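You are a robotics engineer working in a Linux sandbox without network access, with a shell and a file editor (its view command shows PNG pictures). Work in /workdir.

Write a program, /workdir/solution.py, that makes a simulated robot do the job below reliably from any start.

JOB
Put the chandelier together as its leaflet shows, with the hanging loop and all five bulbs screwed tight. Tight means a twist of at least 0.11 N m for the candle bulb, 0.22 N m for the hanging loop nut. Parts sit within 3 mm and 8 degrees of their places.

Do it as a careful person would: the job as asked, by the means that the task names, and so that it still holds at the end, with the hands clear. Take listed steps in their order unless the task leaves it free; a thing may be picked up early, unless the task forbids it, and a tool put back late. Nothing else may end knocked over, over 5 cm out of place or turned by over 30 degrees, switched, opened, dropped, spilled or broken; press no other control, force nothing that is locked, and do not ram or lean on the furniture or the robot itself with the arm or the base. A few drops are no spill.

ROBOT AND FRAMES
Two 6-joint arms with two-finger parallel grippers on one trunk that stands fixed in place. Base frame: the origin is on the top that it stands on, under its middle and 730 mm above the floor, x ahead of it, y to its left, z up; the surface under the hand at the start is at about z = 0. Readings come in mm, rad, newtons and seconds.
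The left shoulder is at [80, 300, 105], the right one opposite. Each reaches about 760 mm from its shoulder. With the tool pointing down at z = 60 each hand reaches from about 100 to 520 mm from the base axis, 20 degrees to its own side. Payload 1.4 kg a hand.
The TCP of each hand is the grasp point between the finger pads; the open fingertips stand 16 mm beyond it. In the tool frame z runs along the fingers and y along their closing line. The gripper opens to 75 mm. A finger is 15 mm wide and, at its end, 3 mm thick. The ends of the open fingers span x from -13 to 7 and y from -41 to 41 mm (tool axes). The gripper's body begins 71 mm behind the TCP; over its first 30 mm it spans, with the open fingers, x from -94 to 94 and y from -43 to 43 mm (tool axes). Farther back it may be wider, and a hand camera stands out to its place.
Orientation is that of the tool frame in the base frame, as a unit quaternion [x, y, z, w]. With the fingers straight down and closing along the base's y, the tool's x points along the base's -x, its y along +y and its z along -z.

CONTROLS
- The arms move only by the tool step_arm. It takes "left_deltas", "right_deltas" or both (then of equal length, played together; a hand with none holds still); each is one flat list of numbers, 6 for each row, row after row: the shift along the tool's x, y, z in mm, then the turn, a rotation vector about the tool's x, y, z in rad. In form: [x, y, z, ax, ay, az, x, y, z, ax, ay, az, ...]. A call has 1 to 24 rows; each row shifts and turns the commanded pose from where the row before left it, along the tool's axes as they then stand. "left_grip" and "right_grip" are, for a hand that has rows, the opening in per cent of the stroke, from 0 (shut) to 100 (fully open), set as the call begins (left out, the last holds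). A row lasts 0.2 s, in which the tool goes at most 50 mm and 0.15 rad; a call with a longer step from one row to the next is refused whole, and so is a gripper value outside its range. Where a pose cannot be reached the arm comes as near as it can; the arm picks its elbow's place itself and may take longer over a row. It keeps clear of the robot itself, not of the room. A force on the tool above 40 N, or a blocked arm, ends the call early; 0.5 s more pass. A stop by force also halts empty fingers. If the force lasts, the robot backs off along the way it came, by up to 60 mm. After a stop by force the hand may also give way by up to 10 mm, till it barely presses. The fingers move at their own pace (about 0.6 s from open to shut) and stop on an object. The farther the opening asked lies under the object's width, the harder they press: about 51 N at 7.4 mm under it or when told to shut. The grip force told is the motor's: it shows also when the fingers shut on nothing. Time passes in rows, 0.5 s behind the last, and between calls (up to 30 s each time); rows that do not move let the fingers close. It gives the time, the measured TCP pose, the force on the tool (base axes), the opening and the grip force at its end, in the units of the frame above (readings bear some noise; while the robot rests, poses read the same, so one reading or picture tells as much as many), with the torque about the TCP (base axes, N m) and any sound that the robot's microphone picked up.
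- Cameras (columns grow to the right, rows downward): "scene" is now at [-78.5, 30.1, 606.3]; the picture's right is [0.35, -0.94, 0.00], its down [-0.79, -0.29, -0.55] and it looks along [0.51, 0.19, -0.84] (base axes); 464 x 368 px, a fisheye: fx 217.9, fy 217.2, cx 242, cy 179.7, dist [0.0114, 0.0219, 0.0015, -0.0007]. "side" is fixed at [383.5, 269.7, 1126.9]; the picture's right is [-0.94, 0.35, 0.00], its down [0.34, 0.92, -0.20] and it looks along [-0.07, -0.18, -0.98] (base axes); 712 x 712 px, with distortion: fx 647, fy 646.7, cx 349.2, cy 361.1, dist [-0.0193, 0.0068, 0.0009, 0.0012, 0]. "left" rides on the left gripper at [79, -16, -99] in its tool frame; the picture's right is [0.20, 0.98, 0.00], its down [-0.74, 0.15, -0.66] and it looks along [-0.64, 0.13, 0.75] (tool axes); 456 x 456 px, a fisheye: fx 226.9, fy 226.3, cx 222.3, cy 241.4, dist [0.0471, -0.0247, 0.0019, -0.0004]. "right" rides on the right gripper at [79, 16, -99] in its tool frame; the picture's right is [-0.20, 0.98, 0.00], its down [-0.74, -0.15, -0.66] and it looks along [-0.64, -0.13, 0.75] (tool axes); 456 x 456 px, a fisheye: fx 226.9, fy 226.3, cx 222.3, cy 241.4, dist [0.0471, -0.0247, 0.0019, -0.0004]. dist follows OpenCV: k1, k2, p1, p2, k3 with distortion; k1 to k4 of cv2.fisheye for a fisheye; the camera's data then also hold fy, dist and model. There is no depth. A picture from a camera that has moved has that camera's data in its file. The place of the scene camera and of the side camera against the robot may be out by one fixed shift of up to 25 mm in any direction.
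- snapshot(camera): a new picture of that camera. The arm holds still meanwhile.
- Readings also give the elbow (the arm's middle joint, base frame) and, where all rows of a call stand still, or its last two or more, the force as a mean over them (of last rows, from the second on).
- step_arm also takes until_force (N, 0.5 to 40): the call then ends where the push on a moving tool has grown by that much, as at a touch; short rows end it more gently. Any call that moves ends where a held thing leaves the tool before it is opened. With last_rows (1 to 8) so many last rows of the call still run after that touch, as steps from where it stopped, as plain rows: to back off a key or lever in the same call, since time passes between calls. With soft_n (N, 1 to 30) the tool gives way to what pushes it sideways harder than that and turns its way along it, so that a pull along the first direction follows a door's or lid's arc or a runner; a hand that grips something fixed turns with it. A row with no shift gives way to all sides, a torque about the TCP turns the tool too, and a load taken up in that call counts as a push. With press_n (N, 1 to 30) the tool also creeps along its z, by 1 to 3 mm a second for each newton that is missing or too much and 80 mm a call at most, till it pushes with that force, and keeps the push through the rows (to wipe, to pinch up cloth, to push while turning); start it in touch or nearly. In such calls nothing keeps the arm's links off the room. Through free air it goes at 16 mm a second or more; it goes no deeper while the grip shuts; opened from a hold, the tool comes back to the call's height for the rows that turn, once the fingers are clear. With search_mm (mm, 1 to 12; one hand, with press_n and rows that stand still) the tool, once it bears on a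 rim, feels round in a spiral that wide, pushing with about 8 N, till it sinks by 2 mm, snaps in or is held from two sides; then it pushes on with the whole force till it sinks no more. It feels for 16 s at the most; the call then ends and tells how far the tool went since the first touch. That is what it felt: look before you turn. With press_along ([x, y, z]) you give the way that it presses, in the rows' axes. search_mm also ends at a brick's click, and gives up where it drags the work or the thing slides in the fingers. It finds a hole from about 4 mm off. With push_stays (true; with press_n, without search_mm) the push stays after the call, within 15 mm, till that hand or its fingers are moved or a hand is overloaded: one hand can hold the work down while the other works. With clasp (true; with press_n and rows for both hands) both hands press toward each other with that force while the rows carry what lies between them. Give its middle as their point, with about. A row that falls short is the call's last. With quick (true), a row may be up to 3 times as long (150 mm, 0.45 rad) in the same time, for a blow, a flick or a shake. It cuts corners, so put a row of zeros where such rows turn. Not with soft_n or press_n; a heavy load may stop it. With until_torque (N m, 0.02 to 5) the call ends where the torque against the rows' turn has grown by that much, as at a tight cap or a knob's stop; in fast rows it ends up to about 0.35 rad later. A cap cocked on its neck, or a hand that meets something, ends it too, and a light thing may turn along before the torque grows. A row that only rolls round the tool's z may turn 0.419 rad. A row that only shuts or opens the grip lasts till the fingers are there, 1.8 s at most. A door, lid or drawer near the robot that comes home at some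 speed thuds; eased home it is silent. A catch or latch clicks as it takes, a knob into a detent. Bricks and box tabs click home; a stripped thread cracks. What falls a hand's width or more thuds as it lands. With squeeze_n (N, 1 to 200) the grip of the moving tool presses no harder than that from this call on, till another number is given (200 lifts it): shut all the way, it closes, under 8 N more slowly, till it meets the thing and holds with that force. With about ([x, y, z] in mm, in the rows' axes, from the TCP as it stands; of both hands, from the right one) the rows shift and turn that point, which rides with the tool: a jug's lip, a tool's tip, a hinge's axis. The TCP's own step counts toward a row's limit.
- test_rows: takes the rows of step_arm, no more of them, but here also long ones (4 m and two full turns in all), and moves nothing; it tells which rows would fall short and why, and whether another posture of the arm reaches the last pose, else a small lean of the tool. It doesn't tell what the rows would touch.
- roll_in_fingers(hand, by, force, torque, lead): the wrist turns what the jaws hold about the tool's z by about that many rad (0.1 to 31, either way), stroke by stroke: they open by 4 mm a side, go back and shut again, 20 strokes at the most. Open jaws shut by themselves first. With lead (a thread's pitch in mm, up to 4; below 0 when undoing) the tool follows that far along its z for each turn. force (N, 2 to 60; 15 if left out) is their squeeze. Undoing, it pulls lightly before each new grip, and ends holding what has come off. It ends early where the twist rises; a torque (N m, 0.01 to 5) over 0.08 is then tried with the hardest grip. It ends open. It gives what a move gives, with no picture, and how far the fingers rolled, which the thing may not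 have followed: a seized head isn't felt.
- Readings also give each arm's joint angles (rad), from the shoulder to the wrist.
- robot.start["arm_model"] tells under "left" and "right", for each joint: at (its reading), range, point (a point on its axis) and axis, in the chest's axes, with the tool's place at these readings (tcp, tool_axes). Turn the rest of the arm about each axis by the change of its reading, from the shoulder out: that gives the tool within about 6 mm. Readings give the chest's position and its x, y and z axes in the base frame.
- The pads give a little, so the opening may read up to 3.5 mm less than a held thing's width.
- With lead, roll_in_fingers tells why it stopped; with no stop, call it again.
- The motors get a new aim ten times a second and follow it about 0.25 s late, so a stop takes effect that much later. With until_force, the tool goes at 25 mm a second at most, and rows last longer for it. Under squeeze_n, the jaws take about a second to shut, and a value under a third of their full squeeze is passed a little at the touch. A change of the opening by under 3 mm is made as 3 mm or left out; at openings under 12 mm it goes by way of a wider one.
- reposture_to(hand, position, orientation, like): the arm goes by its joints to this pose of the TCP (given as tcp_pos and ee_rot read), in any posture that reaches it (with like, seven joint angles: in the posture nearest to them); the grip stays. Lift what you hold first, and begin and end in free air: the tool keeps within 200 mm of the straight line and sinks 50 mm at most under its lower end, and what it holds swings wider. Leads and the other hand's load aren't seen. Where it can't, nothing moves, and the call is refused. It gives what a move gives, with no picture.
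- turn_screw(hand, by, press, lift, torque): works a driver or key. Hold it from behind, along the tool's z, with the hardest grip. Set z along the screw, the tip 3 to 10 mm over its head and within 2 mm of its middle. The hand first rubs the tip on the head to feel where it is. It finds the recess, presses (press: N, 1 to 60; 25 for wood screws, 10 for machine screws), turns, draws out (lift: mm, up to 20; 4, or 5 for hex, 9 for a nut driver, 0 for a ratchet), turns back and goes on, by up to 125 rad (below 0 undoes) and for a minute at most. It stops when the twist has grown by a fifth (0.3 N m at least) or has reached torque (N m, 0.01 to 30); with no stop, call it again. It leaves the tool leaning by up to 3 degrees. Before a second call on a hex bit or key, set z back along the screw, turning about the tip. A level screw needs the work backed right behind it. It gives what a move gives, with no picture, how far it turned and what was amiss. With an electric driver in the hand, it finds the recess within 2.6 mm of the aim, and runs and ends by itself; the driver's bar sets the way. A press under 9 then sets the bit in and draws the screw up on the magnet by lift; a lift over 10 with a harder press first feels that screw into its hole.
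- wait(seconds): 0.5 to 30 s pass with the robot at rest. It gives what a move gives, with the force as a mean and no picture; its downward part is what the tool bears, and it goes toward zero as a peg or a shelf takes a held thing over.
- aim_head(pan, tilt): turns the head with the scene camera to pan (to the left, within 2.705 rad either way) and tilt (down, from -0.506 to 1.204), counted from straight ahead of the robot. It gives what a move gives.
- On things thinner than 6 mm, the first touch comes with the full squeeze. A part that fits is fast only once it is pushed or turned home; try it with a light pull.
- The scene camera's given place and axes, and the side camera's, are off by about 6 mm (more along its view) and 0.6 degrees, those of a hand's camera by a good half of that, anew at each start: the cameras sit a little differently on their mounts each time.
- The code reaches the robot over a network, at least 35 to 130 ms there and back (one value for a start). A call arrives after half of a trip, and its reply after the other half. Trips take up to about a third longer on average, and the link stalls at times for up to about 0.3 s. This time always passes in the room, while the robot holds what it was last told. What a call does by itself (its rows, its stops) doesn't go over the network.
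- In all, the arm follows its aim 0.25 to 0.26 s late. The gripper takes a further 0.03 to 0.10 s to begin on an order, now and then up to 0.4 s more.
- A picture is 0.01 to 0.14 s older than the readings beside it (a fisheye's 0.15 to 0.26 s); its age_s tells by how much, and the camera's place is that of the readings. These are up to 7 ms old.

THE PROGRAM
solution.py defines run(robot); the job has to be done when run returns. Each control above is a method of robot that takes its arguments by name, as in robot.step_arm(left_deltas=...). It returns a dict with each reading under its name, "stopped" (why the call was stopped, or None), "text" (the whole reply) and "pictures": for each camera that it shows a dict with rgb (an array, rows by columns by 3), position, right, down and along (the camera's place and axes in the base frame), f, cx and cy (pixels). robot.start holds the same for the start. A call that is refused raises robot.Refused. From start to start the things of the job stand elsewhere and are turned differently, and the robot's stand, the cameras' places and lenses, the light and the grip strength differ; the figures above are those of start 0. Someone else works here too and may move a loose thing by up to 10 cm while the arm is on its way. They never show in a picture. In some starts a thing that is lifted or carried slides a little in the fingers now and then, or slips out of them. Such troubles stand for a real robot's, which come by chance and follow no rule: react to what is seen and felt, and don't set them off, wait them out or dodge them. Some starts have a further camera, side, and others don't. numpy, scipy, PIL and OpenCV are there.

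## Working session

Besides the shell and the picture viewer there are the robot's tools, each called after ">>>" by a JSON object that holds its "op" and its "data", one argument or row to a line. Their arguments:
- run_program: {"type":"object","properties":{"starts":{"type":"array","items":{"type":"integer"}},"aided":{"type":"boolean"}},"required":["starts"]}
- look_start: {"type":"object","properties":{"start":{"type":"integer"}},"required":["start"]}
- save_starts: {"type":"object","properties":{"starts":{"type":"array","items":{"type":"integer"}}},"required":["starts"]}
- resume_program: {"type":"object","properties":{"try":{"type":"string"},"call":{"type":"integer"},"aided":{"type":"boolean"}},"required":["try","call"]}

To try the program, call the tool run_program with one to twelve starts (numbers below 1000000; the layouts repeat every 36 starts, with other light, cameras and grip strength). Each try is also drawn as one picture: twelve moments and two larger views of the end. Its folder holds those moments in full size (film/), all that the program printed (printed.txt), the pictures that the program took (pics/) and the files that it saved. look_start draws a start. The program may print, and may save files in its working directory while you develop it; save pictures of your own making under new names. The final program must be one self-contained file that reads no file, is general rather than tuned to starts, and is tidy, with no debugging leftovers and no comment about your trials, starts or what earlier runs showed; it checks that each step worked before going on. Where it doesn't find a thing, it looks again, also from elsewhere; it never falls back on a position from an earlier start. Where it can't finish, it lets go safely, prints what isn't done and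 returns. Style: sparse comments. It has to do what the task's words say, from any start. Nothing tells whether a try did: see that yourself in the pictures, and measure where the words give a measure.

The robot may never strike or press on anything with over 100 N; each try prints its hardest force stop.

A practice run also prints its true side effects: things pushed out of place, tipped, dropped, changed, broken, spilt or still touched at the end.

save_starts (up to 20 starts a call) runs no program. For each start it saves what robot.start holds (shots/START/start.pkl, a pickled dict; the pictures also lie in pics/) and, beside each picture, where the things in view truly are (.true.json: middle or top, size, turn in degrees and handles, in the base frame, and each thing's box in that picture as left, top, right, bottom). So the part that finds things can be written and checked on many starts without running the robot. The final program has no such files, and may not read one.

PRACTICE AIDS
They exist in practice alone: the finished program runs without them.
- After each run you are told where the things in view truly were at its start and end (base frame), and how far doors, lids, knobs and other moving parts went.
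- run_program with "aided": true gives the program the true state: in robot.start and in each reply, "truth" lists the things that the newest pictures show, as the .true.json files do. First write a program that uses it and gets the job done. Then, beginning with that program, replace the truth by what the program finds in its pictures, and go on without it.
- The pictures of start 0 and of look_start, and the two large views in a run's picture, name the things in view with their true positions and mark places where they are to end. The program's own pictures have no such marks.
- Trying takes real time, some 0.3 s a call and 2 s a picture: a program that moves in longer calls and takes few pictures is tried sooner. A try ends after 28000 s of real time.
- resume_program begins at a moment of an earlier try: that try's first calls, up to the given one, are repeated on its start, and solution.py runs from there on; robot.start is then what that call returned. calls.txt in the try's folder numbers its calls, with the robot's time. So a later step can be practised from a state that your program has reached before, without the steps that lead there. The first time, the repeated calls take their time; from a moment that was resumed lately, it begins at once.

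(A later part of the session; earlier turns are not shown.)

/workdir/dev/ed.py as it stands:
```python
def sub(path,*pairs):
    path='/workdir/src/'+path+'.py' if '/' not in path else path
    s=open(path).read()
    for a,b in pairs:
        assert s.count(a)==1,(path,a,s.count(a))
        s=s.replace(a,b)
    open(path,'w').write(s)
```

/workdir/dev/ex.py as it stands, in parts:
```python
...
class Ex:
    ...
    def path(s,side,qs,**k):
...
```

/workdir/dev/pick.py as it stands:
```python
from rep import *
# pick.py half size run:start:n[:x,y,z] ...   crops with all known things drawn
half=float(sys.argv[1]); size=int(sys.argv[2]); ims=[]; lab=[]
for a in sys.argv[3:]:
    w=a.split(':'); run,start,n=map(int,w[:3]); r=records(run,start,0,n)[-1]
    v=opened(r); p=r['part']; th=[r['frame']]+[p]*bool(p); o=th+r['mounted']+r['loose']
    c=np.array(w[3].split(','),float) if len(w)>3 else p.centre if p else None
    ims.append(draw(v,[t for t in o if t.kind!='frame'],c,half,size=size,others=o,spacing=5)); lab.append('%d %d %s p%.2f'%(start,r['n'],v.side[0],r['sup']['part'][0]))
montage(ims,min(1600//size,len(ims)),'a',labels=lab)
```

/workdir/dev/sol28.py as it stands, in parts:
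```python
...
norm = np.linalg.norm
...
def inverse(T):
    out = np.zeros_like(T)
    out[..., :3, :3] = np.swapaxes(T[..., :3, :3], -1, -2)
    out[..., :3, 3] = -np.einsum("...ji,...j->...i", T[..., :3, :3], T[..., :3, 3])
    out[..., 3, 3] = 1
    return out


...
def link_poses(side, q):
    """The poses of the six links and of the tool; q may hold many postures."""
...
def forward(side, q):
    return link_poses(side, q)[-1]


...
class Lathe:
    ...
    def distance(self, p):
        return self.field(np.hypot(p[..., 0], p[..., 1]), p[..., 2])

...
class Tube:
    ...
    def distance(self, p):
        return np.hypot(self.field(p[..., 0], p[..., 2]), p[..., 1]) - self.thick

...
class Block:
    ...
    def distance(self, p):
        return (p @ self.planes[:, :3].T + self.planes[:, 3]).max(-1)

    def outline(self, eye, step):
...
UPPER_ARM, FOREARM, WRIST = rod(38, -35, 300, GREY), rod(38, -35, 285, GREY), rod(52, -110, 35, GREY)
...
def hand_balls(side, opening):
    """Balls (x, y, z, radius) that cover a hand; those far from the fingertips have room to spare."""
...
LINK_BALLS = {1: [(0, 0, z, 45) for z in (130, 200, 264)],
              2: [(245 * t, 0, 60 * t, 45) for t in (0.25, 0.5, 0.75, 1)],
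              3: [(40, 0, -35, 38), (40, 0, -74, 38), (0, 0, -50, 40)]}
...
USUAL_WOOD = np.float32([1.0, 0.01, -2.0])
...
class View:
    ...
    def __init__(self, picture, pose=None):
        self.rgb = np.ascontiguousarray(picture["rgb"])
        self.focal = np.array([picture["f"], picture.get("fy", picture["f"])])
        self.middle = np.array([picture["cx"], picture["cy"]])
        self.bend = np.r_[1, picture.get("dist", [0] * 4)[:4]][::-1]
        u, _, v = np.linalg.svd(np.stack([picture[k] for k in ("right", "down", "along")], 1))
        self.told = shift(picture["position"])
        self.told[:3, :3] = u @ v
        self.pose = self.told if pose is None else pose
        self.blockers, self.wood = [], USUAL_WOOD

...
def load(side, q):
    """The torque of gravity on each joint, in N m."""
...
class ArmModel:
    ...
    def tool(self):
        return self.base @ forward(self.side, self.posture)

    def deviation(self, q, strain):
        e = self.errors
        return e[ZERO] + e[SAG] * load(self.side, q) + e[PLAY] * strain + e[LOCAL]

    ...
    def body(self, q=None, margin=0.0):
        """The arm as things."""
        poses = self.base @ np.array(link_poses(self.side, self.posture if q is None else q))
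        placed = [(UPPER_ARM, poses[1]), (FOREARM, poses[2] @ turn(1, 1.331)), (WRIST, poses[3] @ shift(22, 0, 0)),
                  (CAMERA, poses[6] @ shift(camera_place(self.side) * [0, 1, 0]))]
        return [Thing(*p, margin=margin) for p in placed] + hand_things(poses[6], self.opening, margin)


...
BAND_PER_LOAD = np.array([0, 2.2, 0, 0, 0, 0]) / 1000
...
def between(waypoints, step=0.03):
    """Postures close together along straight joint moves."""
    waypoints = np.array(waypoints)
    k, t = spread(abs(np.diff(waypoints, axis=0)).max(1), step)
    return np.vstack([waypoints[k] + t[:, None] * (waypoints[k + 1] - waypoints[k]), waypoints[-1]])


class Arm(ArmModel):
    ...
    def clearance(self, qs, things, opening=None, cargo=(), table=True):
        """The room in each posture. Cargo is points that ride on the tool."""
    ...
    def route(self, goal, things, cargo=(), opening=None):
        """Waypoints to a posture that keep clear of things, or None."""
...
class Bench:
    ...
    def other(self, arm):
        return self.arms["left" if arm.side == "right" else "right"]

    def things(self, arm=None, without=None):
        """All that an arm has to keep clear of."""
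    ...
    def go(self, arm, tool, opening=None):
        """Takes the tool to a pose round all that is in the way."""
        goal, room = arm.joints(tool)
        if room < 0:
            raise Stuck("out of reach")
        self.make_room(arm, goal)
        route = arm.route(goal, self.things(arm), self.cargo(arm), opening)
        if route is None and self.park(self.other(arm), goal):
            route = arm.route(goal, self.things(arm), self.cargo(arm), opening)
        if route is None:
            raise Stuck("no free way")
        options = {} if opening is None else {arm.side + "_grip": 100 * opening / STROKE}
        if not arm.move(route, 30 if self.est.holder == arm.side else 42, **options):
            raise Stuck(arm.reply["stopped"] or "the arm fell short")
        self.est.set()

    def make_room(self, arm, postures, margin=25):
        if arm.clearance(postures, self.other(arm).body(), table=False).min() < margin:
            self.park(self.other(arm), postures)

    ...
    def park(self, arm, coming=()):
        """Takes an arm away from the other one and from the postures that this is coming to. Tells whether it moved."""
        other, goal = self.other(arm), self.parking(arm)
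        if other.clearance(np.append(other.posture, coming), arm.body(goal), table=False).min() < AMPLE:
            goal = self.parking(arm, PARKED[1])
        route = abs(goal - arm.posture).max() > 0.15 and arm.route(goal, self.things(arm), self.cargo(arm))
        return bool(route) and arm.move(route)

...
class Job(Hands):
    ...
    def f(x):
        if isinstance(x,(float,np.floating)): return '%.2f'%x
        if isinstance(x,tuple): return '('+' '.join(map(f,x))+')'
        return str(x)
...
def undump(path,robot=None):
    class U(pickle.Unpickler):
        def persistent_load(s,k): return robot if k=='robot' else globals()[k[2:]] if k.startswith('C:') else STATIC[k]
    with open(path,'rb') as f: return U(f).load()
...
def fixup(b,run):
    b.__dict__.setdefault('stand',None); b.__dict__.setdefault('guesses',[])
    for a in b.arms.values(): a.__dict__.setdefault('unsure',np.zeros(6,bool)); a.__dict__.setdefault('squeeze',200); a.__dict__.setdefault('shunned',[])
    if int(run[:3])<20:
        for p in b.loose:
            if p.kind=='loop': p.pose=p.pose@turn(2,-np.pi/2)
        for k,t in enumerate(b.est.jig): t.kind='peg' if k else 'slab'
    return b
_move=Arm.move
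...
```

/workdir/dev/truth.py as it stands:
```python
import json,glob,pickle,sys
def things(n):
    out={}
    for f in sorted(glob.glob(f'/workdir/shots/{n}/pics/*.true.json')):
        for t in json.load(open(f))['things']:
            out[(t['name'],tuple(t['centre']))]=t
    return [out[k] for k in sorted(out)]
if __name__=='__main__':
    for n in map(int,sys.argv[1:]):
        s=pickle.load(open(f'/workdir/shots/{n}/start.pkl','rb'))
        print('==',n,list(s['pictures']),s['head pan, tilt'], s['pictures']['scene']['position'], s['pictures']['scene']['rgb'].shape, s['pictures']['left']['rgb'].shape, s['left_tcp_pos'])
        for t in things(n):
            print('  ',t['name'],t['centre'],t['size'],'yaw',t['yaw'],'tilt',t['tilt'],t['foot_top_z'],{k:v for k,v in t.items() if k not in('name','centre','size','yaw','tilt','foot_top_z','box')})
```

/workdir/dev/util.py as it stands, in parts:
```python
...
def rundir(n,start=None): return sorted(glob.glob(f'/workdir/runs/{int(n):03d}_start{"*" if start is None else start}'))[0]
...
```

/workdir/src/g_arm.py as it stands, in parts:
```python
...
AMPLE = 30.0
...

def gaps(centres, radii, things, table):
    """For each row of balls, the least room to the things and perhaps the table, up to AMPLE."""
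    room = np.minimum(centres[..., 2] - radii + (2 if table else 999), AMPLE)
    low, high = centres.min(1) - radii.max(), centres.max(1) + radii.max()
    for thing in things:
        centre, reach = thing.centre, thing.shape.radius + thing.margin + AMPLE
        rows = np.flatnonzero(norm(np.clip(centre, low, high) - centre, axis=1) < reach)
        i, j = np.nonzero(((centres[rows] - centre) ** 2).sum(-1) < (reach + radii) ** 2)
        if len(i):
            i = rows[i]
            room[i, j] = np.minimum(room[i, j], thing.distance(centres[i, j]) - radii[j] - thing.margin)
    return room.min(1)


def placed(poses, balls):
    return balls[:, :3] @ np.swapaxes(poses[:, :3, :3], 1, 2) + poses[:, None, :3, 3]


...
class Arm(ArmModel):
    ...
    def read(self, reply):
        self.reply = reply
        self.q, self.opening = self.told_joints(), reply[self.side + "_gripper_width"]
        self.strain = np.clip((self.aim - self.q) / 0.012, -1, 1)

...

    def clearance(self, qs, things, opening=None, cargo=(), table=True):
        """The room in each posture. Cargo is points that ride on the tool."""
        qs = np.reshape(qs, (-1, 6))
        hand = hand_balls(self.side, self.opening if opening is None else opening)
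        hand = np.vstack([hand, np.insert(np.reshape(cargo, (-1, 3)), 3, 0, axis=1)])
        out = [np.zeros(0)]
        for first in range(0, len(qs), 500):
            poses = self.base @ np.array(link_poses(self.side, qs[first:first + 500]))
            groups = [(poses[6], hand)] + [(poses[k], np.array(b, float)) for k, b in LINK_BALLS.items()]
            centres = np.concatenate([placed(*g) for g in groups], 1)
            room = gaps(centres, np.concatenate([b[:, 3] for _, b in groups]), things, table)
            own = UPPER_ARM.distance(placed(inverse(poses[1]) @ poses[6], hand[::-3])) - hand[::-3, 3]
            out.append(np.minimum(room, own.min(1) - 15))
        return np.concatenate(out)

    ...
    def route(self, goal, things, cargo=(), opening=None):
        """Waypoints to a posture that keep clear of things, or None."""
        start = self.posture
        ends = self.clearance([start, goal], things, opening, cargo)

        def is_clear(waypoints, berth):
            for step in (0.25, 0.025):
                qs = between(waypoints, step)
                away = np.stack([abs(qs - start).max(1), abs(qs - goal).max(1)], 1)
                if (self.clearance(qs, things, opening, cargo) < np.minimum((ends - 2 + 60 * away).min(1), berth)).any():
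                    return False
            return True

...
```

```bash
cd /workdir; cat > dev/t69.py <<'E'
from rep import *
import sol,copy
def simulate(a,route,speed,tau=.12):
    rows=[]; a0=a.aim.copy(); keep=a.play
    def play(aims,**o): rows.extend(aims); return False
    a.play=play; sol._move(a,route,speed); del a.play
    rows=np.array([a0]+rows); t=np.arange(0,len(rows)*.2+.5,.02); aims=np.stack([np.interp(t,np.arange(len(rows))*.2,j) for j in rows.T],1)
    q=a.q.copy(); out=[]
    for aim in aims:
        band=a.band+BAND_PER_LOAD*abs(load(a.side,q)); e=aim-q; q=q+(e-np.clip(e,-band,band))*.02/tau
        out.append(q+a.deviation(q,np.clip(e/.012,-1,1)))
    return np.array(out),len(rows)-1
if __name__=='__main__':
    b=fixup(undump(rundir(28,48)+'/ck_723.pkl'),'028'); a=b.arms['left']; th=[b.frame,*b.est.mounted]
    for k in range(14):
        r=a.route(np.array([0.84,-0.39,0.67,-0.68,0.02,0.03]),b.things(a),(),41); qs=between([a.posture]+r,.01)
        true,n=simulate(a,r,42); c=a.clearance(true,th,41)
        print(len(r),n,'planned %.0f true %.0f'%(a.clearance(qs,th,41).min(),c.min()),forward('left',true[c.argmin()])[:3,3].round(),[forward('left',v)[:3,3].round().tolist() for v in r[:-1]])
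E
python3 dev/t69.py
```

```text
1 19 planned -1 true -9 [474.  48. 160.] []
1 19 planned -1 true -9 [474.  48. 160.] []
1 19 planned -1 true -9 [474.  48. 160.] []
1 19 planned -1 true -9 [474.  48. 160.] []
1 19 planned -1 true -9 [474.  48. 160.] []
1 19 planned -1 true -9 [474.  48. 160.] []
1 19 planned -1 true -9 [474.  48. 160.] []
1 19 planned -1 true -9 [474.  48. 160.] []
1 19 planned -1 true -9 [474.  48. 160.] []
1 19 planned -1 true -9 [474.  48. 160.] []
1 19 planned -1 true -9 [474.  48. 160.] []
1 19 planned -1 true -9 [474.  48. 160.] []
1 19 planned -1 true -9 [474.  48. 160.] []
1 19 planned -1 true -9 [474.  48. 160.] []
```

```bash
cd /workdir && rm -rf src_28 && cp -r src src_28 && python3 - <<'E'
import sys; sys.path.insert(0,'dev')
from ed import sub
s=open('src/g_arm.py').read()
a=s.index('def gaps('); z=s.index('def placed(')
s=s[:a]+'''def gaps(centres, radii, things):
    """For each row of balls, the least room to each thing, up to AMPLE."""
    room = np.full((len(centres), len(things)), AMPLE)
    low, high = centres.min(1) - radii.max(), centres.max(1) + radii.max()
    for k, thing in enumerate(things):
        centre, reach = thing.centre, thing.shape.radius + thing.margin + AMPLE
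        rows = np.flatnonzero(norm(np.clip(centre, low, high) - centre, axis=1) < reach)
        rel = centres[rows] - centre
        i, j = np.nonzero(np.einsum("ijk,ijk->ij", rel, rel) < (reach + radii) ** 2)
        if len(i):
            np.minimum.at(room[:, k], rows[i], thing.distance(centres[rows[i], j]) - radii[j] - thing.margin)
    return room


'''+s[z:]
a=s.index('    def clearance('); z=s.index('    def play(')
s=s[:a]+'''    def rooms(self, qs, things, opening=None, cargo=()):
        """For each posture, the room to each thing, the table and the upper arm. Cargo is points on the tool."""
        qs = np.reshape(qs, (-1, 6))
        hand = hand_balls(self.side, self.opening if opening is None else opening)
        hand = np.vstack([hand, np.insert(np.reshape(cargo, (-1, 3)), 3, 0, axis=1)])
        out = [np.zeros((0, len(things) + 2))]
        for first in range(0, len(qs), 500):
            poses = self.base @ np.array(link_poses(self.side, qs[first:first + 500]))
            groups = [(poses[6], hand)] + [(poses[k], np.array(b, float)) for k, b in LINK_BALLS.items()]
            centres, radii = np.concatenate([placed(*g) for g in groups], 1), np.concatenate([b[:, 3] for _, b in groups])
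            own = UPPER_ARM.distance(placed(inverse(poses[1]) @ poses[6], hand[::-3])) - hand[::-3, 3]
            out.append(np.c_[gaps(centres, radii, things), (centres[..., 2] - radii).min(1) + 2, own.min(1) - 15])
        return np.concatenate(out)

    def clearance(self, qs, things, opening=None, cargo=()):
        return self.rooms(qs, things, opening, cargo).min(1)

    def gap(self, qs, things):
        """The least room to these things alone."""
        return self.rooms(qs, things)[:, :-2].min()

'''+s[z:]
open('src/g_arm.py','w').write(s)
sub('g_arm',
('ends = self.clearance([start, goal], things, opening, cargo)','ends = self.rooms([start, goal], things, opening, cargo)'),
('''                if (self.clearance(qs, things, opening, cargo) < np.minimum((ends - 2 + 60 * away).min(1), berth)).any():
''','''                needed = np.minimum((ends - 2 + 60 * away[..., None]).min(1), berth)
                if (self.rooms(qs, things, opening, cargo) < needed).any():
'''))
sub('i_bench',
('arm.clearance(postures, self.other(arm).body(), table=False).min() < margin','arm.gap(postures, self.other(arm).body()) < margin'),
('other.clearance(np.append(other.posture, coming), arm.body(goal), table=False).min() < AMPLE','other.gap(np.append(other.posture, coming), arm.body(goal)) < AMPLE'),
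('''        self.make_room(arm, goal)
''','''        self.make_room(arm, [arm.posture, goal])
'''))
sub('d_vision',('self.blockers, self.wood = [], USUAL_WOOD','self.blockers, self.wood, self.share = [], USUAL_WOOD, 0.0'))
sub('b_shapes',('''        return (p @ self.planes[:, :3].T + self.planes[:, 3]).max(-1)
''','''        return (self.planes[:, :3] @ p.reshape(-1, 3).T + self.planes[:, 3:]).max(0).reshape(p.shape[:-1])
'''))
E
grep -n "table=\|gaps(" src/*.py
cat > dev/t70.py <<'E'
from t69 import *
res=[]
for s in (49,50,51,52):
    cks=sorted(int(f.split('_')[-1][:-4]) for f in glob.glob(rundir(28,s)+'/ck_*.pkl'))
    M=[l for l in open(rundir(28,s)+'/moves.txt')]
    for n in cks[1:-1]:
        b=fixup(undump(rundir(28,s)+'/ck_%d.pkl'%n),'028'); th=b.things()
        for side,a in b.arms.items():
            l=next((l for l in M if int(l.split()[0])>n and l.split()[1]==side[0]),None)
            if not l or ' v4' not in l: continue
            g=np.array(l.split('|')[1].split()[1:],float); t=time.time(); r=a.route(g,b.things(a)); t=time.time()-t
            if r is None: print(s,n,side,'none',a.gap([a.posture,g],b.other(a).body())); continue
            qs=between([a.posture]+r,.01); true,k=simulate(a,r,42); res.append((a.clearance(qs,th).min(),a.clearance(true,th).min(),t,s,n,len(r)))
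res=np.array(res); print(len(res),res[:,2].mean()); print(res[np.argsort(res[:,1])[:12]])
E
python3 dev/t69.py | head -5; python3 dev/t70.py
```

```text
src/g_arm.py:17:def gaps(centres, radii, things):
src/g_arm.py:81:            out.append(np.c_[gaps(centres, radii, things), (centres[..., 2] - radii).min(1) + 2, own.min(1) - 15])
2 20 planned 16 true 4 [448. -12. 169.] [[377.0, 290.0, 274.0]]
2 22 planned 12 true 3 [466.   9. 190.] [[365.0, 378.0, 338.0]]
2 21 planned 12 true 1 [468.  17. 184.] [[401.0, 344.0, 282.0]]
2 22 planned 16 true 7 [463.  19. 182.] [[248.0, 438.0, 273.0]]
2 23 planned 14 true 3 [466.  20. 182.] [[242.0, 457.0, 276.0]]
49 899 right none 12.16287668114687
49 1033 right none -33.0438153077402
50 619 right none -0.28184121357394076
50 752 right none -22.273120405783224
50 861 left none -45.485623129724345
50 1169 left none 26.214515273756604
50 1464 left none -46.66174404243286
51 579 right none -28.668967702160145
51 1300 left none -28.5
52 792 right none -69.5
52 831 left none -28.228353249758865
52 1310 left none -48.0
139 0.21236168737891767
[[  12.17   -0.7     0.96   50.    752.      3.  ]
 [  12.4     4.27    0.48   52.    512.      2.  ]
 [   5.29    5.      0.33   52.    756.      3.  ]
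 [   5.4     5.4     0.85   50.    709.      3.  ]
 [   8.75    5.42    0.24   52.    706.      3.  ]
 [  12.59    6.46    0.01   51.   1300.      1.  ]
 [  10.85    6.73    0.29   50.    818.      3.  ]
 [   7.2     7.2     0.3    49.    992.      3.  ]
 [   7.11    7.27    0.34   51.    839.      2.  ]
 [   8.98    7.4     0.35   50.    662.      2.  ]
 [  10.85    7.5     0.23   52.    477.      3.  ]
 [   9.92    7.57    0.13   49.    435.      2.  ]]
```

```bash
cd /workdir && python3 - <<'E'
import sys; sys.path.insert(0,'dev')
from ed import sub
sub('g_arm',('for q, slack in [(last, 0.75)] * (speed < 25) + [(goal, 1)]:','for q, slack in ((last, 0.75), (goal, 1)):'))
E
python3 dev/t69.py | head -5; python3 dev/t70.py | grep -v none
```

```text
2 20 planned 16 true 15 [445. -17. 179.] [[377.0, 290.0, 274.0]]
2 23 planned 12 true 11 [461.  15. 200.] [[365.0, 378.0, 338.0]]
2 21 planned 12 true 10 [460.  12. 190.] [[401.0, 344.0, 282.0]]
2 23 planned 16 true 15 [447. -19. 178.] [[248.0, 438.0, 273.0]]
2 23 planned 14 true 12 [457.   9. 188.] [[242.0, 457.0, 276.0]]
139 0.2039489231521277
[[   5.29    5.      0.33   52.    756.      3.  ]
 [   5.4     5.4     0.59   50.    709.      3.  ]
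 [   8.75    6.48    0.26   52.    706.      3.  ]
 [   7.2     7.2     0.31   49.    992.      3.  ]
 [   7.11    7.27    0.34   51.    839.      2.  ]
 [  10.85    7.89    0.29   52.    477.      3.  ]
 [   8.98    8.16    0.21   50.    662.      2.  ]
 [  10.85    8.77    0.16   50.    818.      3.  ]
 [   8.78    8.8     0.05   51.    716.      2.  ]
 [  11.52    9.16    0.44   52.   1090.      2.  ]
 [  12.17    9.6     0.72   50.    752.      3.  ]
 [   9.92    9.63    0.13   49.    435.      2.  ]]
```

```bash
cd /workdir && dev/lf 28 55 1230 1300 "grasp|take |stroke" | head -30; echo; dev/lf 28 55 1694 1730 | head -20; grep -E "^(169[5-9]|170[0-9]) " runs/028_start55/moves.txt | cut -c1-135,210-270
```

```text
[1230 2152s] put down [-0.62 -0.38 1.6 0. 0. 1.57]
[1230 2152s] PICK bulb left 0.43 direct 0 [ 388.99 -250.47 61.4 ] 52.50
[1238 2170s] retry part (0.07 100) (0.37 103)
[1240 2172s] retry part (0.23 114) (0.29 134)
[1242 2174s] retry part (0.24 113) (0.29 106)
[1244 2176s] retry 0 (0.00 0) (0.00 0) (0.10 284) (0.49 240)
[1244 2176s] retry part (0.29 114) (0.27 120)
[1246 2182s] width 30.80 35.00
[1248 2184s] retry 0 (0.00 0) (0.00 0) (0.12 276) (0.52 250)
[1248 2184s] refind [0.18] 0.15 0.21 [ 2.62 1.59 9.13 -0.03 0.21 0.05]
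[1248 2184s] in hand [-10.29 0.64 -4. 0. -0.06 -0. ]
[1248 2184s] put on 0.43 release 7.60
[1251 2199s] watch 300.00
[1253 2199s] refind [0.22, 0.13] 0.12 0.21 [-0.1 1.8 9.52 -0.02 0.23 0.01]
[1255 2199s] refind [0.19, 0.12] 0.12 0.21 [ 2.71 -4.88 7.22 -0.05 0.24 0.09]
[1255 2199s] TROUBLE it can't be made out in the fingers
[1255 2199s] put on 0.14 release 0.00
[1259 2222s] refind [0.11] 0.10 0.32 [13.39 -1.29 7.21 -0.1 0.44 0.22]
[1259 2222s] enter [ 3.35 -27.95 -6.6 ] [-491.1 -61.61] [381.67 100.01 0.63]
[1260 2226s] TROUBLE it is held the wrong way
[1260 2226s] put on 0.08 release 0.00
[1263 2236s] enter [ -1.84 -0.47 -18.3 ] [-0.95 0.28] [381.66 99.99 0.63]
[1267 2242s] put down [-1.12 -3.69 -3.84 1.34 2.21 0.06]
[1272 2253s] find on 0.14 [-6.17 -2.3 -0.29 -0.05 0.13 0. ]

[1694 3043s] checkpoint SEAT 19 bulb cpu 885
[1694 3043s] PICK bulb right 4.64 direct 0 [ 127.55 -266.28 16.84] 67.50
[1697 3072s] take 14 [ 0.32 -0.55 1.18 -0.02 0. -0. ]
[1699 3074s] take 0 [ 0.3 0.17 0.65 -0.01 0. 0. ]
[1700 3075s] STOPPED step_arm stopped in row 2 (right hand): the force on the tool passed its limit at 40 N (the readings are from afte
[1700 3075s] TROUBLE stopped in row 2 (right hand): the force on the tool passed its limit at 40 N (the readings are from after the sto
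[1708 3092s] find on 0.03 [-2.83 -0.27 -2.32 -0.08 0.07 0. ]
1695 l v40 F| q  1.17 -0.50  0.10 -0.33  0.05  0.03 | go  1519  -154  -192   348  -182  -214 | miss     9     3    -2     1    -7     8-0.4  0.5 -0.2] [0.7, -3.1, -5.9]
1696 r v42 F| q  0.75  0.19  0.61 -0.11  0.06  0.87 | go  1037   671   508   218    25   852 | miss   -39     2    -1    -2   -35    -2 6.6 -7.5  0.5] [1.2, -0.6, 2.6]
1698 r v15 F| q  0.77  0.20  0.72 -0.21  0.05  0.84 | go    54     8   109  -102    30   -19 | miss   -40     0     0    -5   -27    11 6.1 -6.  -0.4] [1.9, -1.3, 3.5]
1700 r v15 c| q  0.77  0.20  0.77 -0.26  0.05  0.84 | go    49     3    54   -47    27   -19 | miss   -42    -4   -21    28   -27    10 7.3 -4.4  6. ] [0.5, 0.7, 2.8]
1702 r v20 F| q  0.71  0.29  0.56 -0.11  0.03  0.88 | go   -34    95  -191    97   -23    26 | miss    -0     1    -4     1    -3     21.3 0.4 0.2] [-5.6, -2.1, -0.9]
1703 r v40 F| q -0.28 -0.48  0.08 -0.31  0.02  0.01 | go  -988  -768  -473  -204    -6  -872 | miss    -7     1     0     1     0     1-0.5 -1.6 -0.4] [0.3, 0.9, -3.9]
1705 l v42 F| q -0.49 -0.13 -0.02 -0.33 -0.72 -0.87 | go -1673   371  -124    -5  -770  -914 | miss    -6    -5    42   -10     9   -21 -2.5   1.3 -11.7] [-4.9, 2.4, -5.5]
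1707 l v42 F| q -0.85 -0.01 -0.17 -0.36 -0.01 -0.00 | go  -346   122  -186   -14   705   896 | miss   -12    -1    34   -15     4     1-3.  -1.2 -9. ] [-4.2, 5.3, -5.5]
1709 l v42 F| q -0.31 -0.19  0.25 -0.20  0.00  0.05 | go   553  -176   383   173    17    56 | miss     2     2    27     2     2    -3-5.1  2.6 -6.8] [-0.2, -1.6, 2.1]
```

```bash
cd /workdir && grep -E "^(1700|1701) " runs/028_start55/texts.txt | cut -c1-250; dev/lf 28 55 1215 1248 | head -40;  python3 dev/pick.py 70 320 28:55:1226 28:55:1230 28:55:1236 28:55:1238 28:55:1244 28:55:1248 28:55:1253 28:55:1259 28:55:1697 28:55:1699
```

```text
1700 step_arm {} clock: 3074.9
1701 step_arm {'squeeze_n': 200, 'right_grip': 75.73333333333333} clock: 3075.9
[1216 2135s] in hand [ 2.04 0.4 1.73 0.01 -0.02 0.01]
[1216 2135s] put on 0.18 release 0.00
[1219 2142s] enter [ -0.8 -0.05 -19.61] [-0.47 -8.25] [381.78 100.19 0.63]
[1221 2144s] enter [ 1.25 0.38 -7.04] [1.94 6.02] [381.71 100.12 0.63]
[1223 2145s] enter [-0.04 -0.69 -1.32] [-9.54 -0.39] [381.69 100.09 0.63]
[1225 2148s] enter [-0.79 -0.19 5.88] [ 4.84 -4.27] [381.49 99.99 0.63]
[1227 2149s] lower 0.00 [ 0.42 0.31 -0.95 3.43 6.02 -0. ] [True] [381.58 99.77 0.63]
[1230 2152s] put down [-0.62 -0.38 1.6 0. 0. 1.57]
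[1230 2152s] PICK bulb left 0.43 direct 0 [ 388.99 -250.47 61.4 ] 52.50
[1234 2165s] take 14 [-0.1 0.86 -1.59 0. -0. -0. ]
[1236 2168s] take 0 [ 0.11 -0.07 -0. -0. -0. 0. ]
[1238 2170s] retry part (0.07 100) (0.37 103)
[1238 2170s] grasp error [-2.3 8.05 13.63 -0.33 -0.04 -0. ]
[1240 2172s] retry part (0.23 114) (0.29 134)
[1240 2172s] grasp error [ 6.3 -6.92 -2.43 -0.14 -0.05 0.02]
[1242 2174s] retry part (0.24 113) (0.29 106)
[1242 2174s] grasp error [ 6.37 -9.51 5.31 -0.06 -0.05 0.02]
[1244 2176s] retry 0 (0.00 0) (0.00 0) (0.10 284) (0.49 240)
[1244 2176s] retry part (0.29 114) (0.27 120)
[1244 2176s] grasp error [ 6.18 -11.95 -3.68 -0.01 0. -0.03]
[1246 2182s] width 30.80 35.00
[1248 2184s] retry 0 (0.00 0) (0.00 0) (0.12 276) (0.52 250)
[1248 2184s] refind [0.18] 0.15 0.21 [ 2.62 1.59 9.13 -0.03 0.21 0.05]
[1248 2184s] in hand [-10.29 0.64 -4. 0. -0.06 -0. ]
[1248 2184s] put on 0.43 release 7.60
```

View /workdir/view/a.png

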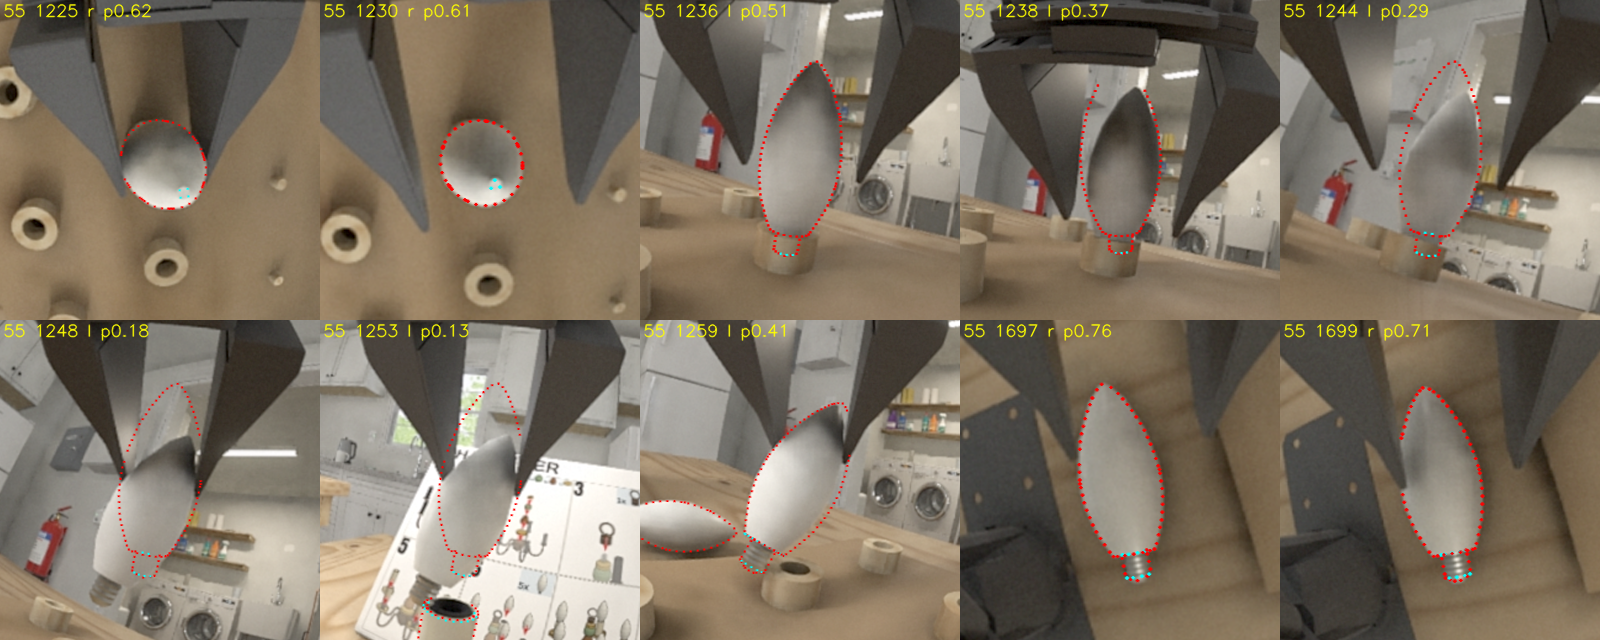

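```bash
cd /workdir && dev/lf 28 50 1299 1315 | head -14; dev/lf 28 54 1513 1528 | head -14; grep -B3 -m1 "TROUBLE" runs/028_start51/log.txt | sed -E 's/ +/ /g' | cut -c1-200; grep -B4 "TROUBLE" runs/028_start53/log.txt | sed -E 's/ +/ /g'| cut -c1-200
```

```text
[1299 2413s] checkpoint SEAT 18 bulb cpu 748
[1299 2413s] PICK bulb right 1.89 direct 0 [ 581.42 -263.17 16.42] 90.00
[1301 2417s] retry part (0.16 103) (0.78 99)
[1301 2417s] take 14 [18.89 -2.7 -0.04 -0.01 -0.05 -0.37]
[1303 2420s] take 0 [-0.54 0.47 2.11 0.02 -0. 0. ]
[1305 2422s] grasp error [-15.37 -10.77 -25.96 -0.01 0.07 -0.02]
[1307 2423s] grasp error [-15.69 -10.2 -26.24 -0.03 0.07 -0.02]
[1309 2425s] retry part (0.29 108) (0.73 106)
[1309 2425s] grasp error [-15.54 -11.2 -27.05 -0.02 0.08 -0.02]
[1311 2426s] retry part (0.15 110) (0.73 108)
[1311 2426s] grasp error [-10.47 -12.18 -23.97 -0.08 0.11 0. ]
[1313 2431s] width 0.00 35.00
[1313 2431s] TROUBLE the grip missed
[1513 2730s] checkpoint SEAT 18 bulb cpu 820
[1513 2730s] PICK bulb right 1.20 direct 0 [ 412.07 -347.92 16.73] 90.00
[1515 2734s] take 14 [-0.64 -0.06 0.82 -0. -0. -0. ]
[1517 2736s] take 0 [ 0.26 0. 0.12 0. 0. -0. ]
[1519 2738s] grasp error [-14.81 6.53 -11.6 0.02 0.05 0. ]
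[1521 2739s] grasp error [-14.63 3.91 -10.72 0. 0.05 0.01]
[1523 2740s] grasp error [-15.09 3.11 -11.1 -0.01 0.06 -0. ]
[1525 2742s] grasp error [-14.73 2.64 -10.72 -0.01 0.06 -0. ]
[1527 2746s] width 0.00 35.00
[1527 2746s] TROUBLE the grip missed
[295 663s] lower 6 [-0.1 0.19 -0.2 -0.67 -1.84 0. ] [np.True_, np.True_] [392.71 111.41 1.22]
[298 672s] stroke False 104/105 height 5.51 dragged -0.03 True [0. 0.03] [392.88 112.25 1.22] 0.15 33.10
[298 672s] regrip right [115. 70. 35.]
[301 677s] TROUBLE the arm fell short
[884 1538s] take 0 [ 0.1 -0.12 0.32 0. -0. 0. ]
[886 1539s] grasp error [-0.35 0.81 0.37 0. 0. -0.01]
[887 1542s] width 32.80 35.00
[889 1544s] in hand [-1.01 1.37 0.51 0.03 -0.01 -0.04]
[889 1544s] TROUBLE it is held the wrong way
--
[1576 2698s] stroke True 9/9 height 0.99 dragged -0.06 True [-0.06 -0.03] [381.22 90.31 0.1 ] 0.34 32.00
[1578 2702s] stroke True 7/9 height 0.79 dragged 0.04 True [0.09 0.08] [381.29 90.59 0.1 ] 0.78 32.40
[1580 2705s] checkpoint SEAT 18 bulb cpu 767
[1580 2705s] PICK bulb right 1.17 direct 0 [ 517.56 -367.84 15.25] 90.00
[1581 2710s] TROUBLE the arm fell short
```

```bash
cd /workdir && wc -l src/*.py && cat src/g_arm.py
```

```text
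   163 src/a_geometry.py
   229 src/b_shapes.py
    96 src/c_parts.py
   221 src/d_vision.py
   222 src/e_model.py
   271 src/f_search.py
   207 src/g_arm.py
   208 src/h_plan.py
   246 src/i_bench.py
   370 src/j_hands.py
   126 src/k_plan.py
   140 src/l_job.py
    13 src/m_run.py
  2512 total


# ---------------------------------------------------------------- moving an arm

BAND = np.array([8.5, 6, 18, 21, 20, 13.5]) / 1000
BAND_PER_LOAD = np.array([0, 2.2, 0, 0, 0, 0]) / 1000
JITTER = np.array([0.9, 2, 2.2, 2, 1.7, 1.8]) / 1000
SUBSETS = np.array(list(itertools.product([0, 1], repeat=6)))
STROKE = 75.0
AMPLE = 30.0


class Stuck(Exception):
    """A step didn't work out."""


def gaps(centres, radii, things):
    """For each row of balls, the least room to each thing, up to AMPLE."""
    room = np.full((len(centres), len(things)), AMPLE)
    low, high = centres.min(1) - radii.max(), centres.max(1) + radii.max()
    for k, thing in enumerate(things):
        centre, reach = thing.centre, thing.shape.radius + thing.margin + AMPLE
        rows = np.flatnonzero(norm(np.clip(centre, low, high) - centre, axis=1) < reach)
        rel = centres[rows] - centre
        i, j = np.nonzero(np.einsum("ijk,ijk->ij", rel, rel) < (reach + radii) ** 2)
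        if len(i):
            np.minimum.at(room[:, k], rows[i], thing.distance(centres[rows[i], j]) - radii[j] - thing.margin)
    return room


def placed(poses, balls):
    return balls[:, :3] @ np.swapaxes(poses[:, :3, :3], 1, 2) + poses[:, None, :3, 3]


def between(waypoints, step=0.03):
    """Postures close together along straight joint moves."""
    waypoints = np.array(waypoints)
    k, t = spread(abs(np.diff(waypoints, axis=0)).max(1), step)
    return np.vstack([waypoints[k] + t[:, None] * (waypoints[k + 1] - waypoints[k]), waypoints[-1]])


class Arm(ArmModel):
    """An arm that is led by its joints, each of which trails its aim by a dead band."""

    def __init__(self, robot, side):
        super().__init__(side, EYE)
        self.robot, self.reply = robot, robot.start
        self.aim, self.band, self.unsure = self.told_joints(), BAND.copy(), np.zeros(6, bool)
        self.read(robot.start)
        tool = shift(robot.start[side + "_tcp_pos"])
        tool[:3, :3] = Rotation.from_quat(robot.start[side + "_ee_rot"]).as_matrix()
        self.told_mount = inverse(tool) @ View(robot.start["pictures"][side]).told
        self.woods, self.shunned, self.grip, self.squeeze = [], [], STROKE, 200

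    def told_joints(self):
        q = np.array(self.reply[self.side + "_joint angles"])[[0, 1, 3, 4, 5, 6]] - np.r_[0, 0, 1, 1, 1, 0] * np.pi / 2
        return q * ([-1, 1, 1, 1, 1, 1] if self.side == "left" else [1, 1, 1, 1, -1, -1])

    def read(self, reply):
        self.reply = reply
        self.q, self.opening = self.told_joints(), reply[self.side + "_gripper_width"]
        self.strain = np.clip((self.aim - self.q) / 0.012, -1, 1)

    def snap(self):
        view = View(self.robot.snapshot(camera=self.side)["pictures"][self.side])
        self.q = solve_joints(self.side, view.told @ inverse(self.told_mount))[0]
        view.side, view.state = self.side, (self.q, self.strain, self.opening)
        return view

    def rooms(self, qs, things, opening=None, cargo=()):
        """For each posture, the room to each thing, the table and the upper arm. Cargo is points on the tool."""
        qs = np.reshape(qs, (-1, 6))
        hand = hand_balls(self.side, self.opening if opening is None else opening)
        hand = np.vstack([hand, np.insert(np.reshape(cargo, (-1, 3)), 3, 0, axis=1)])
        out = [np.zeros((0, len(things) + 2))]
        for first in range(0, len(qs), 500):
            poses = self.base @ np.array(link_poses(self.side, qs[first:first + 500]))
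            groups = [(poses[6], hand)] + [(poses[k], np.array(b, float)) for k, b in LINK_BALLS.items()]
            centres, radii = np.concatenate([placed(*g) for g in groups], 1), np.concatenate([b[:, 3] for _, b in groups])
            own = UPPER_ARM.distance(placed(inverse(poses[1]) @ poses[6], hand[::-3])) - hand[::-3, 3]
            out.append(np.c_[gaps(centres, radii, things), (centres[..., 2] - radii).min(1) + 2, own.min(1) - 15])
        return np.concatenate(out)

    def clearance(self, qs, things, opening=None, cargo=()):
        return self.rooms(qs, things, opening, cargo).min(1)

    def gap(self, qs, things):
        """The least room to these things alone."""
        return self.rooms(qs, things)[:, :-2].min()

    def play(self, aims, **options):
        """Runs rows through these aims. Tells whether they ran to their end."""
        for first in range(0, len(aims), 24):
            poses = forward(self.side, [self.aim, *aims[first:first + 24]])
            rows = [untwist(T) for T in inverse(poses[:-1]) @ poses[1:]]
            try:
                reply = self.robot.step_arm(**{self.side + "_deltas": np.concatenate(rows).tolist()}, **options)
            except self.robot.Refused as refusal:
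                raise Stuck(refusal) from None
            self.aim = np.array(aims[first:first + 24][-1])
            self.read(reply)
            if reply["stopped"] or "out of reach" in reply["text"] or abs(self.aim - self.q).max() > 0.15:
                self.shunned += [self.aim] * ("left the tool" not in reply["text"])
                self.aim, self.unsure = self.q.copy(), np.ones(6, bool)
                return False
        return True

    def move(self, postures, speed=40.0, free=True, **options):
        """Goes through true postures at speed mm a row. In free air it learns the dead bands."""
        aims, last, lag = [self.aim], self.posture, (self.aim - self.q) * (speed < 25)
        for goal in postures:
            way = np.sign(goal - last) * (abs(goal - last) > 1e-6)
            for q, slack in ((last, 0.75), (goal, 1)):
                band = self.band + BAND_PER_LOAD * abs(load(self.side, q))
                lead = np.clip(lag * way, band, band + 0.008) * slack
                aim = np.clip(q - self.deviation(q, way) + way * lead, LOW - 0.025, HIGH + 0.025)
                aims.append(np.where((aim - aims[-1]) * way > 0, aim, aims[-1]) if slack < 1 else
                            np.where(way, aim, aims[-1]))
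            far, last = abs(goal - last) > 0.01, goal
            lag = lag * ~far
        fine = np.vstack([self.aim, between(aims, 0.01)])
        poses = forward(self.side, fine)
        shifts = norm(np.diff(poses[:, :3, 3], axis=0), axis=1)
        turns = norm(np.diff(poses[:, :3, :3], axis=0), axis=(1, 2)) / np.sqrt(2)
        time = np.r_[0, np.cumsum(np.maximum(shifts / speed, turns / min(0.135, speed / 100)) + 1e-9)]
        pace = np.ones(int(np.ceil(time[-1])))
        if len(pace) > 2:
            pace = np.r_[0.3, 0.7, pace[2:], 0.7, 0.3]
        ticks = np.cumsum(pace) / pace.sum() * time[-1]
        rows = np.stack([np.interp(ticks, time, joint) for joint in fine.T], 1)
        done = self.play([*rows, rows[-1]], **options)
        if done and free:
            surplus = (self.aim - self.q - way * band) * abs(way)
            found = surplus * (far & self.unsure)
            surplus = np.clip(np.where(far | (surplus * way > 0.006), surplus - found, 0), -0.02, 0.02)
            self.aim, self.unsure = self.aim - found - 0.5 * surplus, self.unsure & ~far
            self.band = np.clip(self.band + 0.12 * surplus * way, 0.4 * BAND - 0.002, 1.6 * BAND + 0.004)
        return done

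    def line(self, goal):
        """Postures that take the tool straight to the goal pose."""
        start = self.tool
        way = offset(start, goal)
        count = int(max(norm(way[:3]) / 15, norm(way[3:]) / 0.1)) + 1
        qs, room = self.joints(np.array([nudged(start, way * (k + 1) / count) for k in range(count)]))
        if room.min() < -0.03:
            raise Stuck("out of reach")
        return qs

    def adjust(self, point, error, tolerance, free=True):
        """Shifts and turns a point of the tool by error, with as few joints as will do."""
        J = about(self.tool[:3, 3], point) @ jacobian(self.side, self.posture) / np.array(tolerance)[:, None]
        wish = error / tolerance
        A = J * SUBSETS[:, None]
        steps = np.linalg.solve(np.swapaxes(A, 1, 2) @ A + 100 * np.eye(6), (wish @ A)[..., None])[..., 0]
        scatter = JITTER * np.where(steps * self.strain < 0, 2, 1) * SUBSETS
        cost = ((steps @ J.T - wish) ** 2).sum(1) + scatter ** 2 @ (J ** 2).sum(0)
        step = steps[cost.argmin()]
        if step.any():
            self.move([self.posture + step], 12, free)
        return step.any()

    def set_grip(self, opening, squeeze=200):
        self.grip, self.squeeze = opening, squeeze
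        self.play([self.aim], squeeze_n=squeeze, **{self.side + "_grip": 100 * opening / STROKE})

    def route(self, goal, things, cargo=(), opening=None):
        """Waypoints to a posture that keep clear of things, or None."""
        start = self.posture
        ends = self.rooms([start, goal], things, opening, cargo)

        def is_clear(waypoints, berth):
            for step in (0.25, 0.025):
                qs = between(waypoints, step)
                away = np.stack([abs(qs - start).max(1), abs(qs - goal).max(1)], 1)
                needed = np.minimum((ends - 2 + 60 * away[..., None]).min(1), berth)
                if (self.rooms(qs, things, opening, cargo) < needed).any():
                    return False
            return True

        def lifted(q, count):
            T = forward(self.side, q)
            ups = [nudged(T, np.r_[RANDOM.normal(0, 50, 2), RANDOM.uniform(20, 260), RANDOM.normal(0, 0.35, 3)])
                   for _ in range(count)]
            raised = q + RANDOM.normal((0, -0.5, 0.2, 0, 0, 0), 0.3, (count, 6)) * RANDOM.uniform(0.2, 1.2, (count, 1))
            tools = RANDOM.permutation([*ups, *forward(self.side, raised)])
            qs, room = solve_joints(self.side, tools, self.errors[ZERO])
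            qs = qs[room > 0.03]
            return list(qs[self.clearance(qs, things, opening, cargo) > 12])

        def length(waypoints):
            return abs(np.diff(waypoints, axis=0) * [1.5, 1.5, 1.2, 1, 0.8, 0.7]).max(1).sum()

        for berth, count in ((20, 40), (12, 100), (6, 240)):
            if is_clear([start, goal], berth):
                return [goal]
            first, last = lifted(start, count), lifted(goal, count)
            vias = first + last + lifted((start + goal) / 2, count)
            for via in sorted(vias, key=lambda v: length([start, v, goal]))[:count // 2]:
                if is_clear([start, via, goal], berth):
                    return [via, goal]
            first = [v for v in first[:count // 4] if is_clear([start, v], berth)]
            last = [v for v in last[:count // 4] if is_clear([v, goal], berth)]
            for a, b in sorted(itertools.product(first, last), key=lambda p: length([start, *p, goal]))[:count // 2]:
                if is_clear([a, b], berth):
                    return [a, b, goal]
        return None
```

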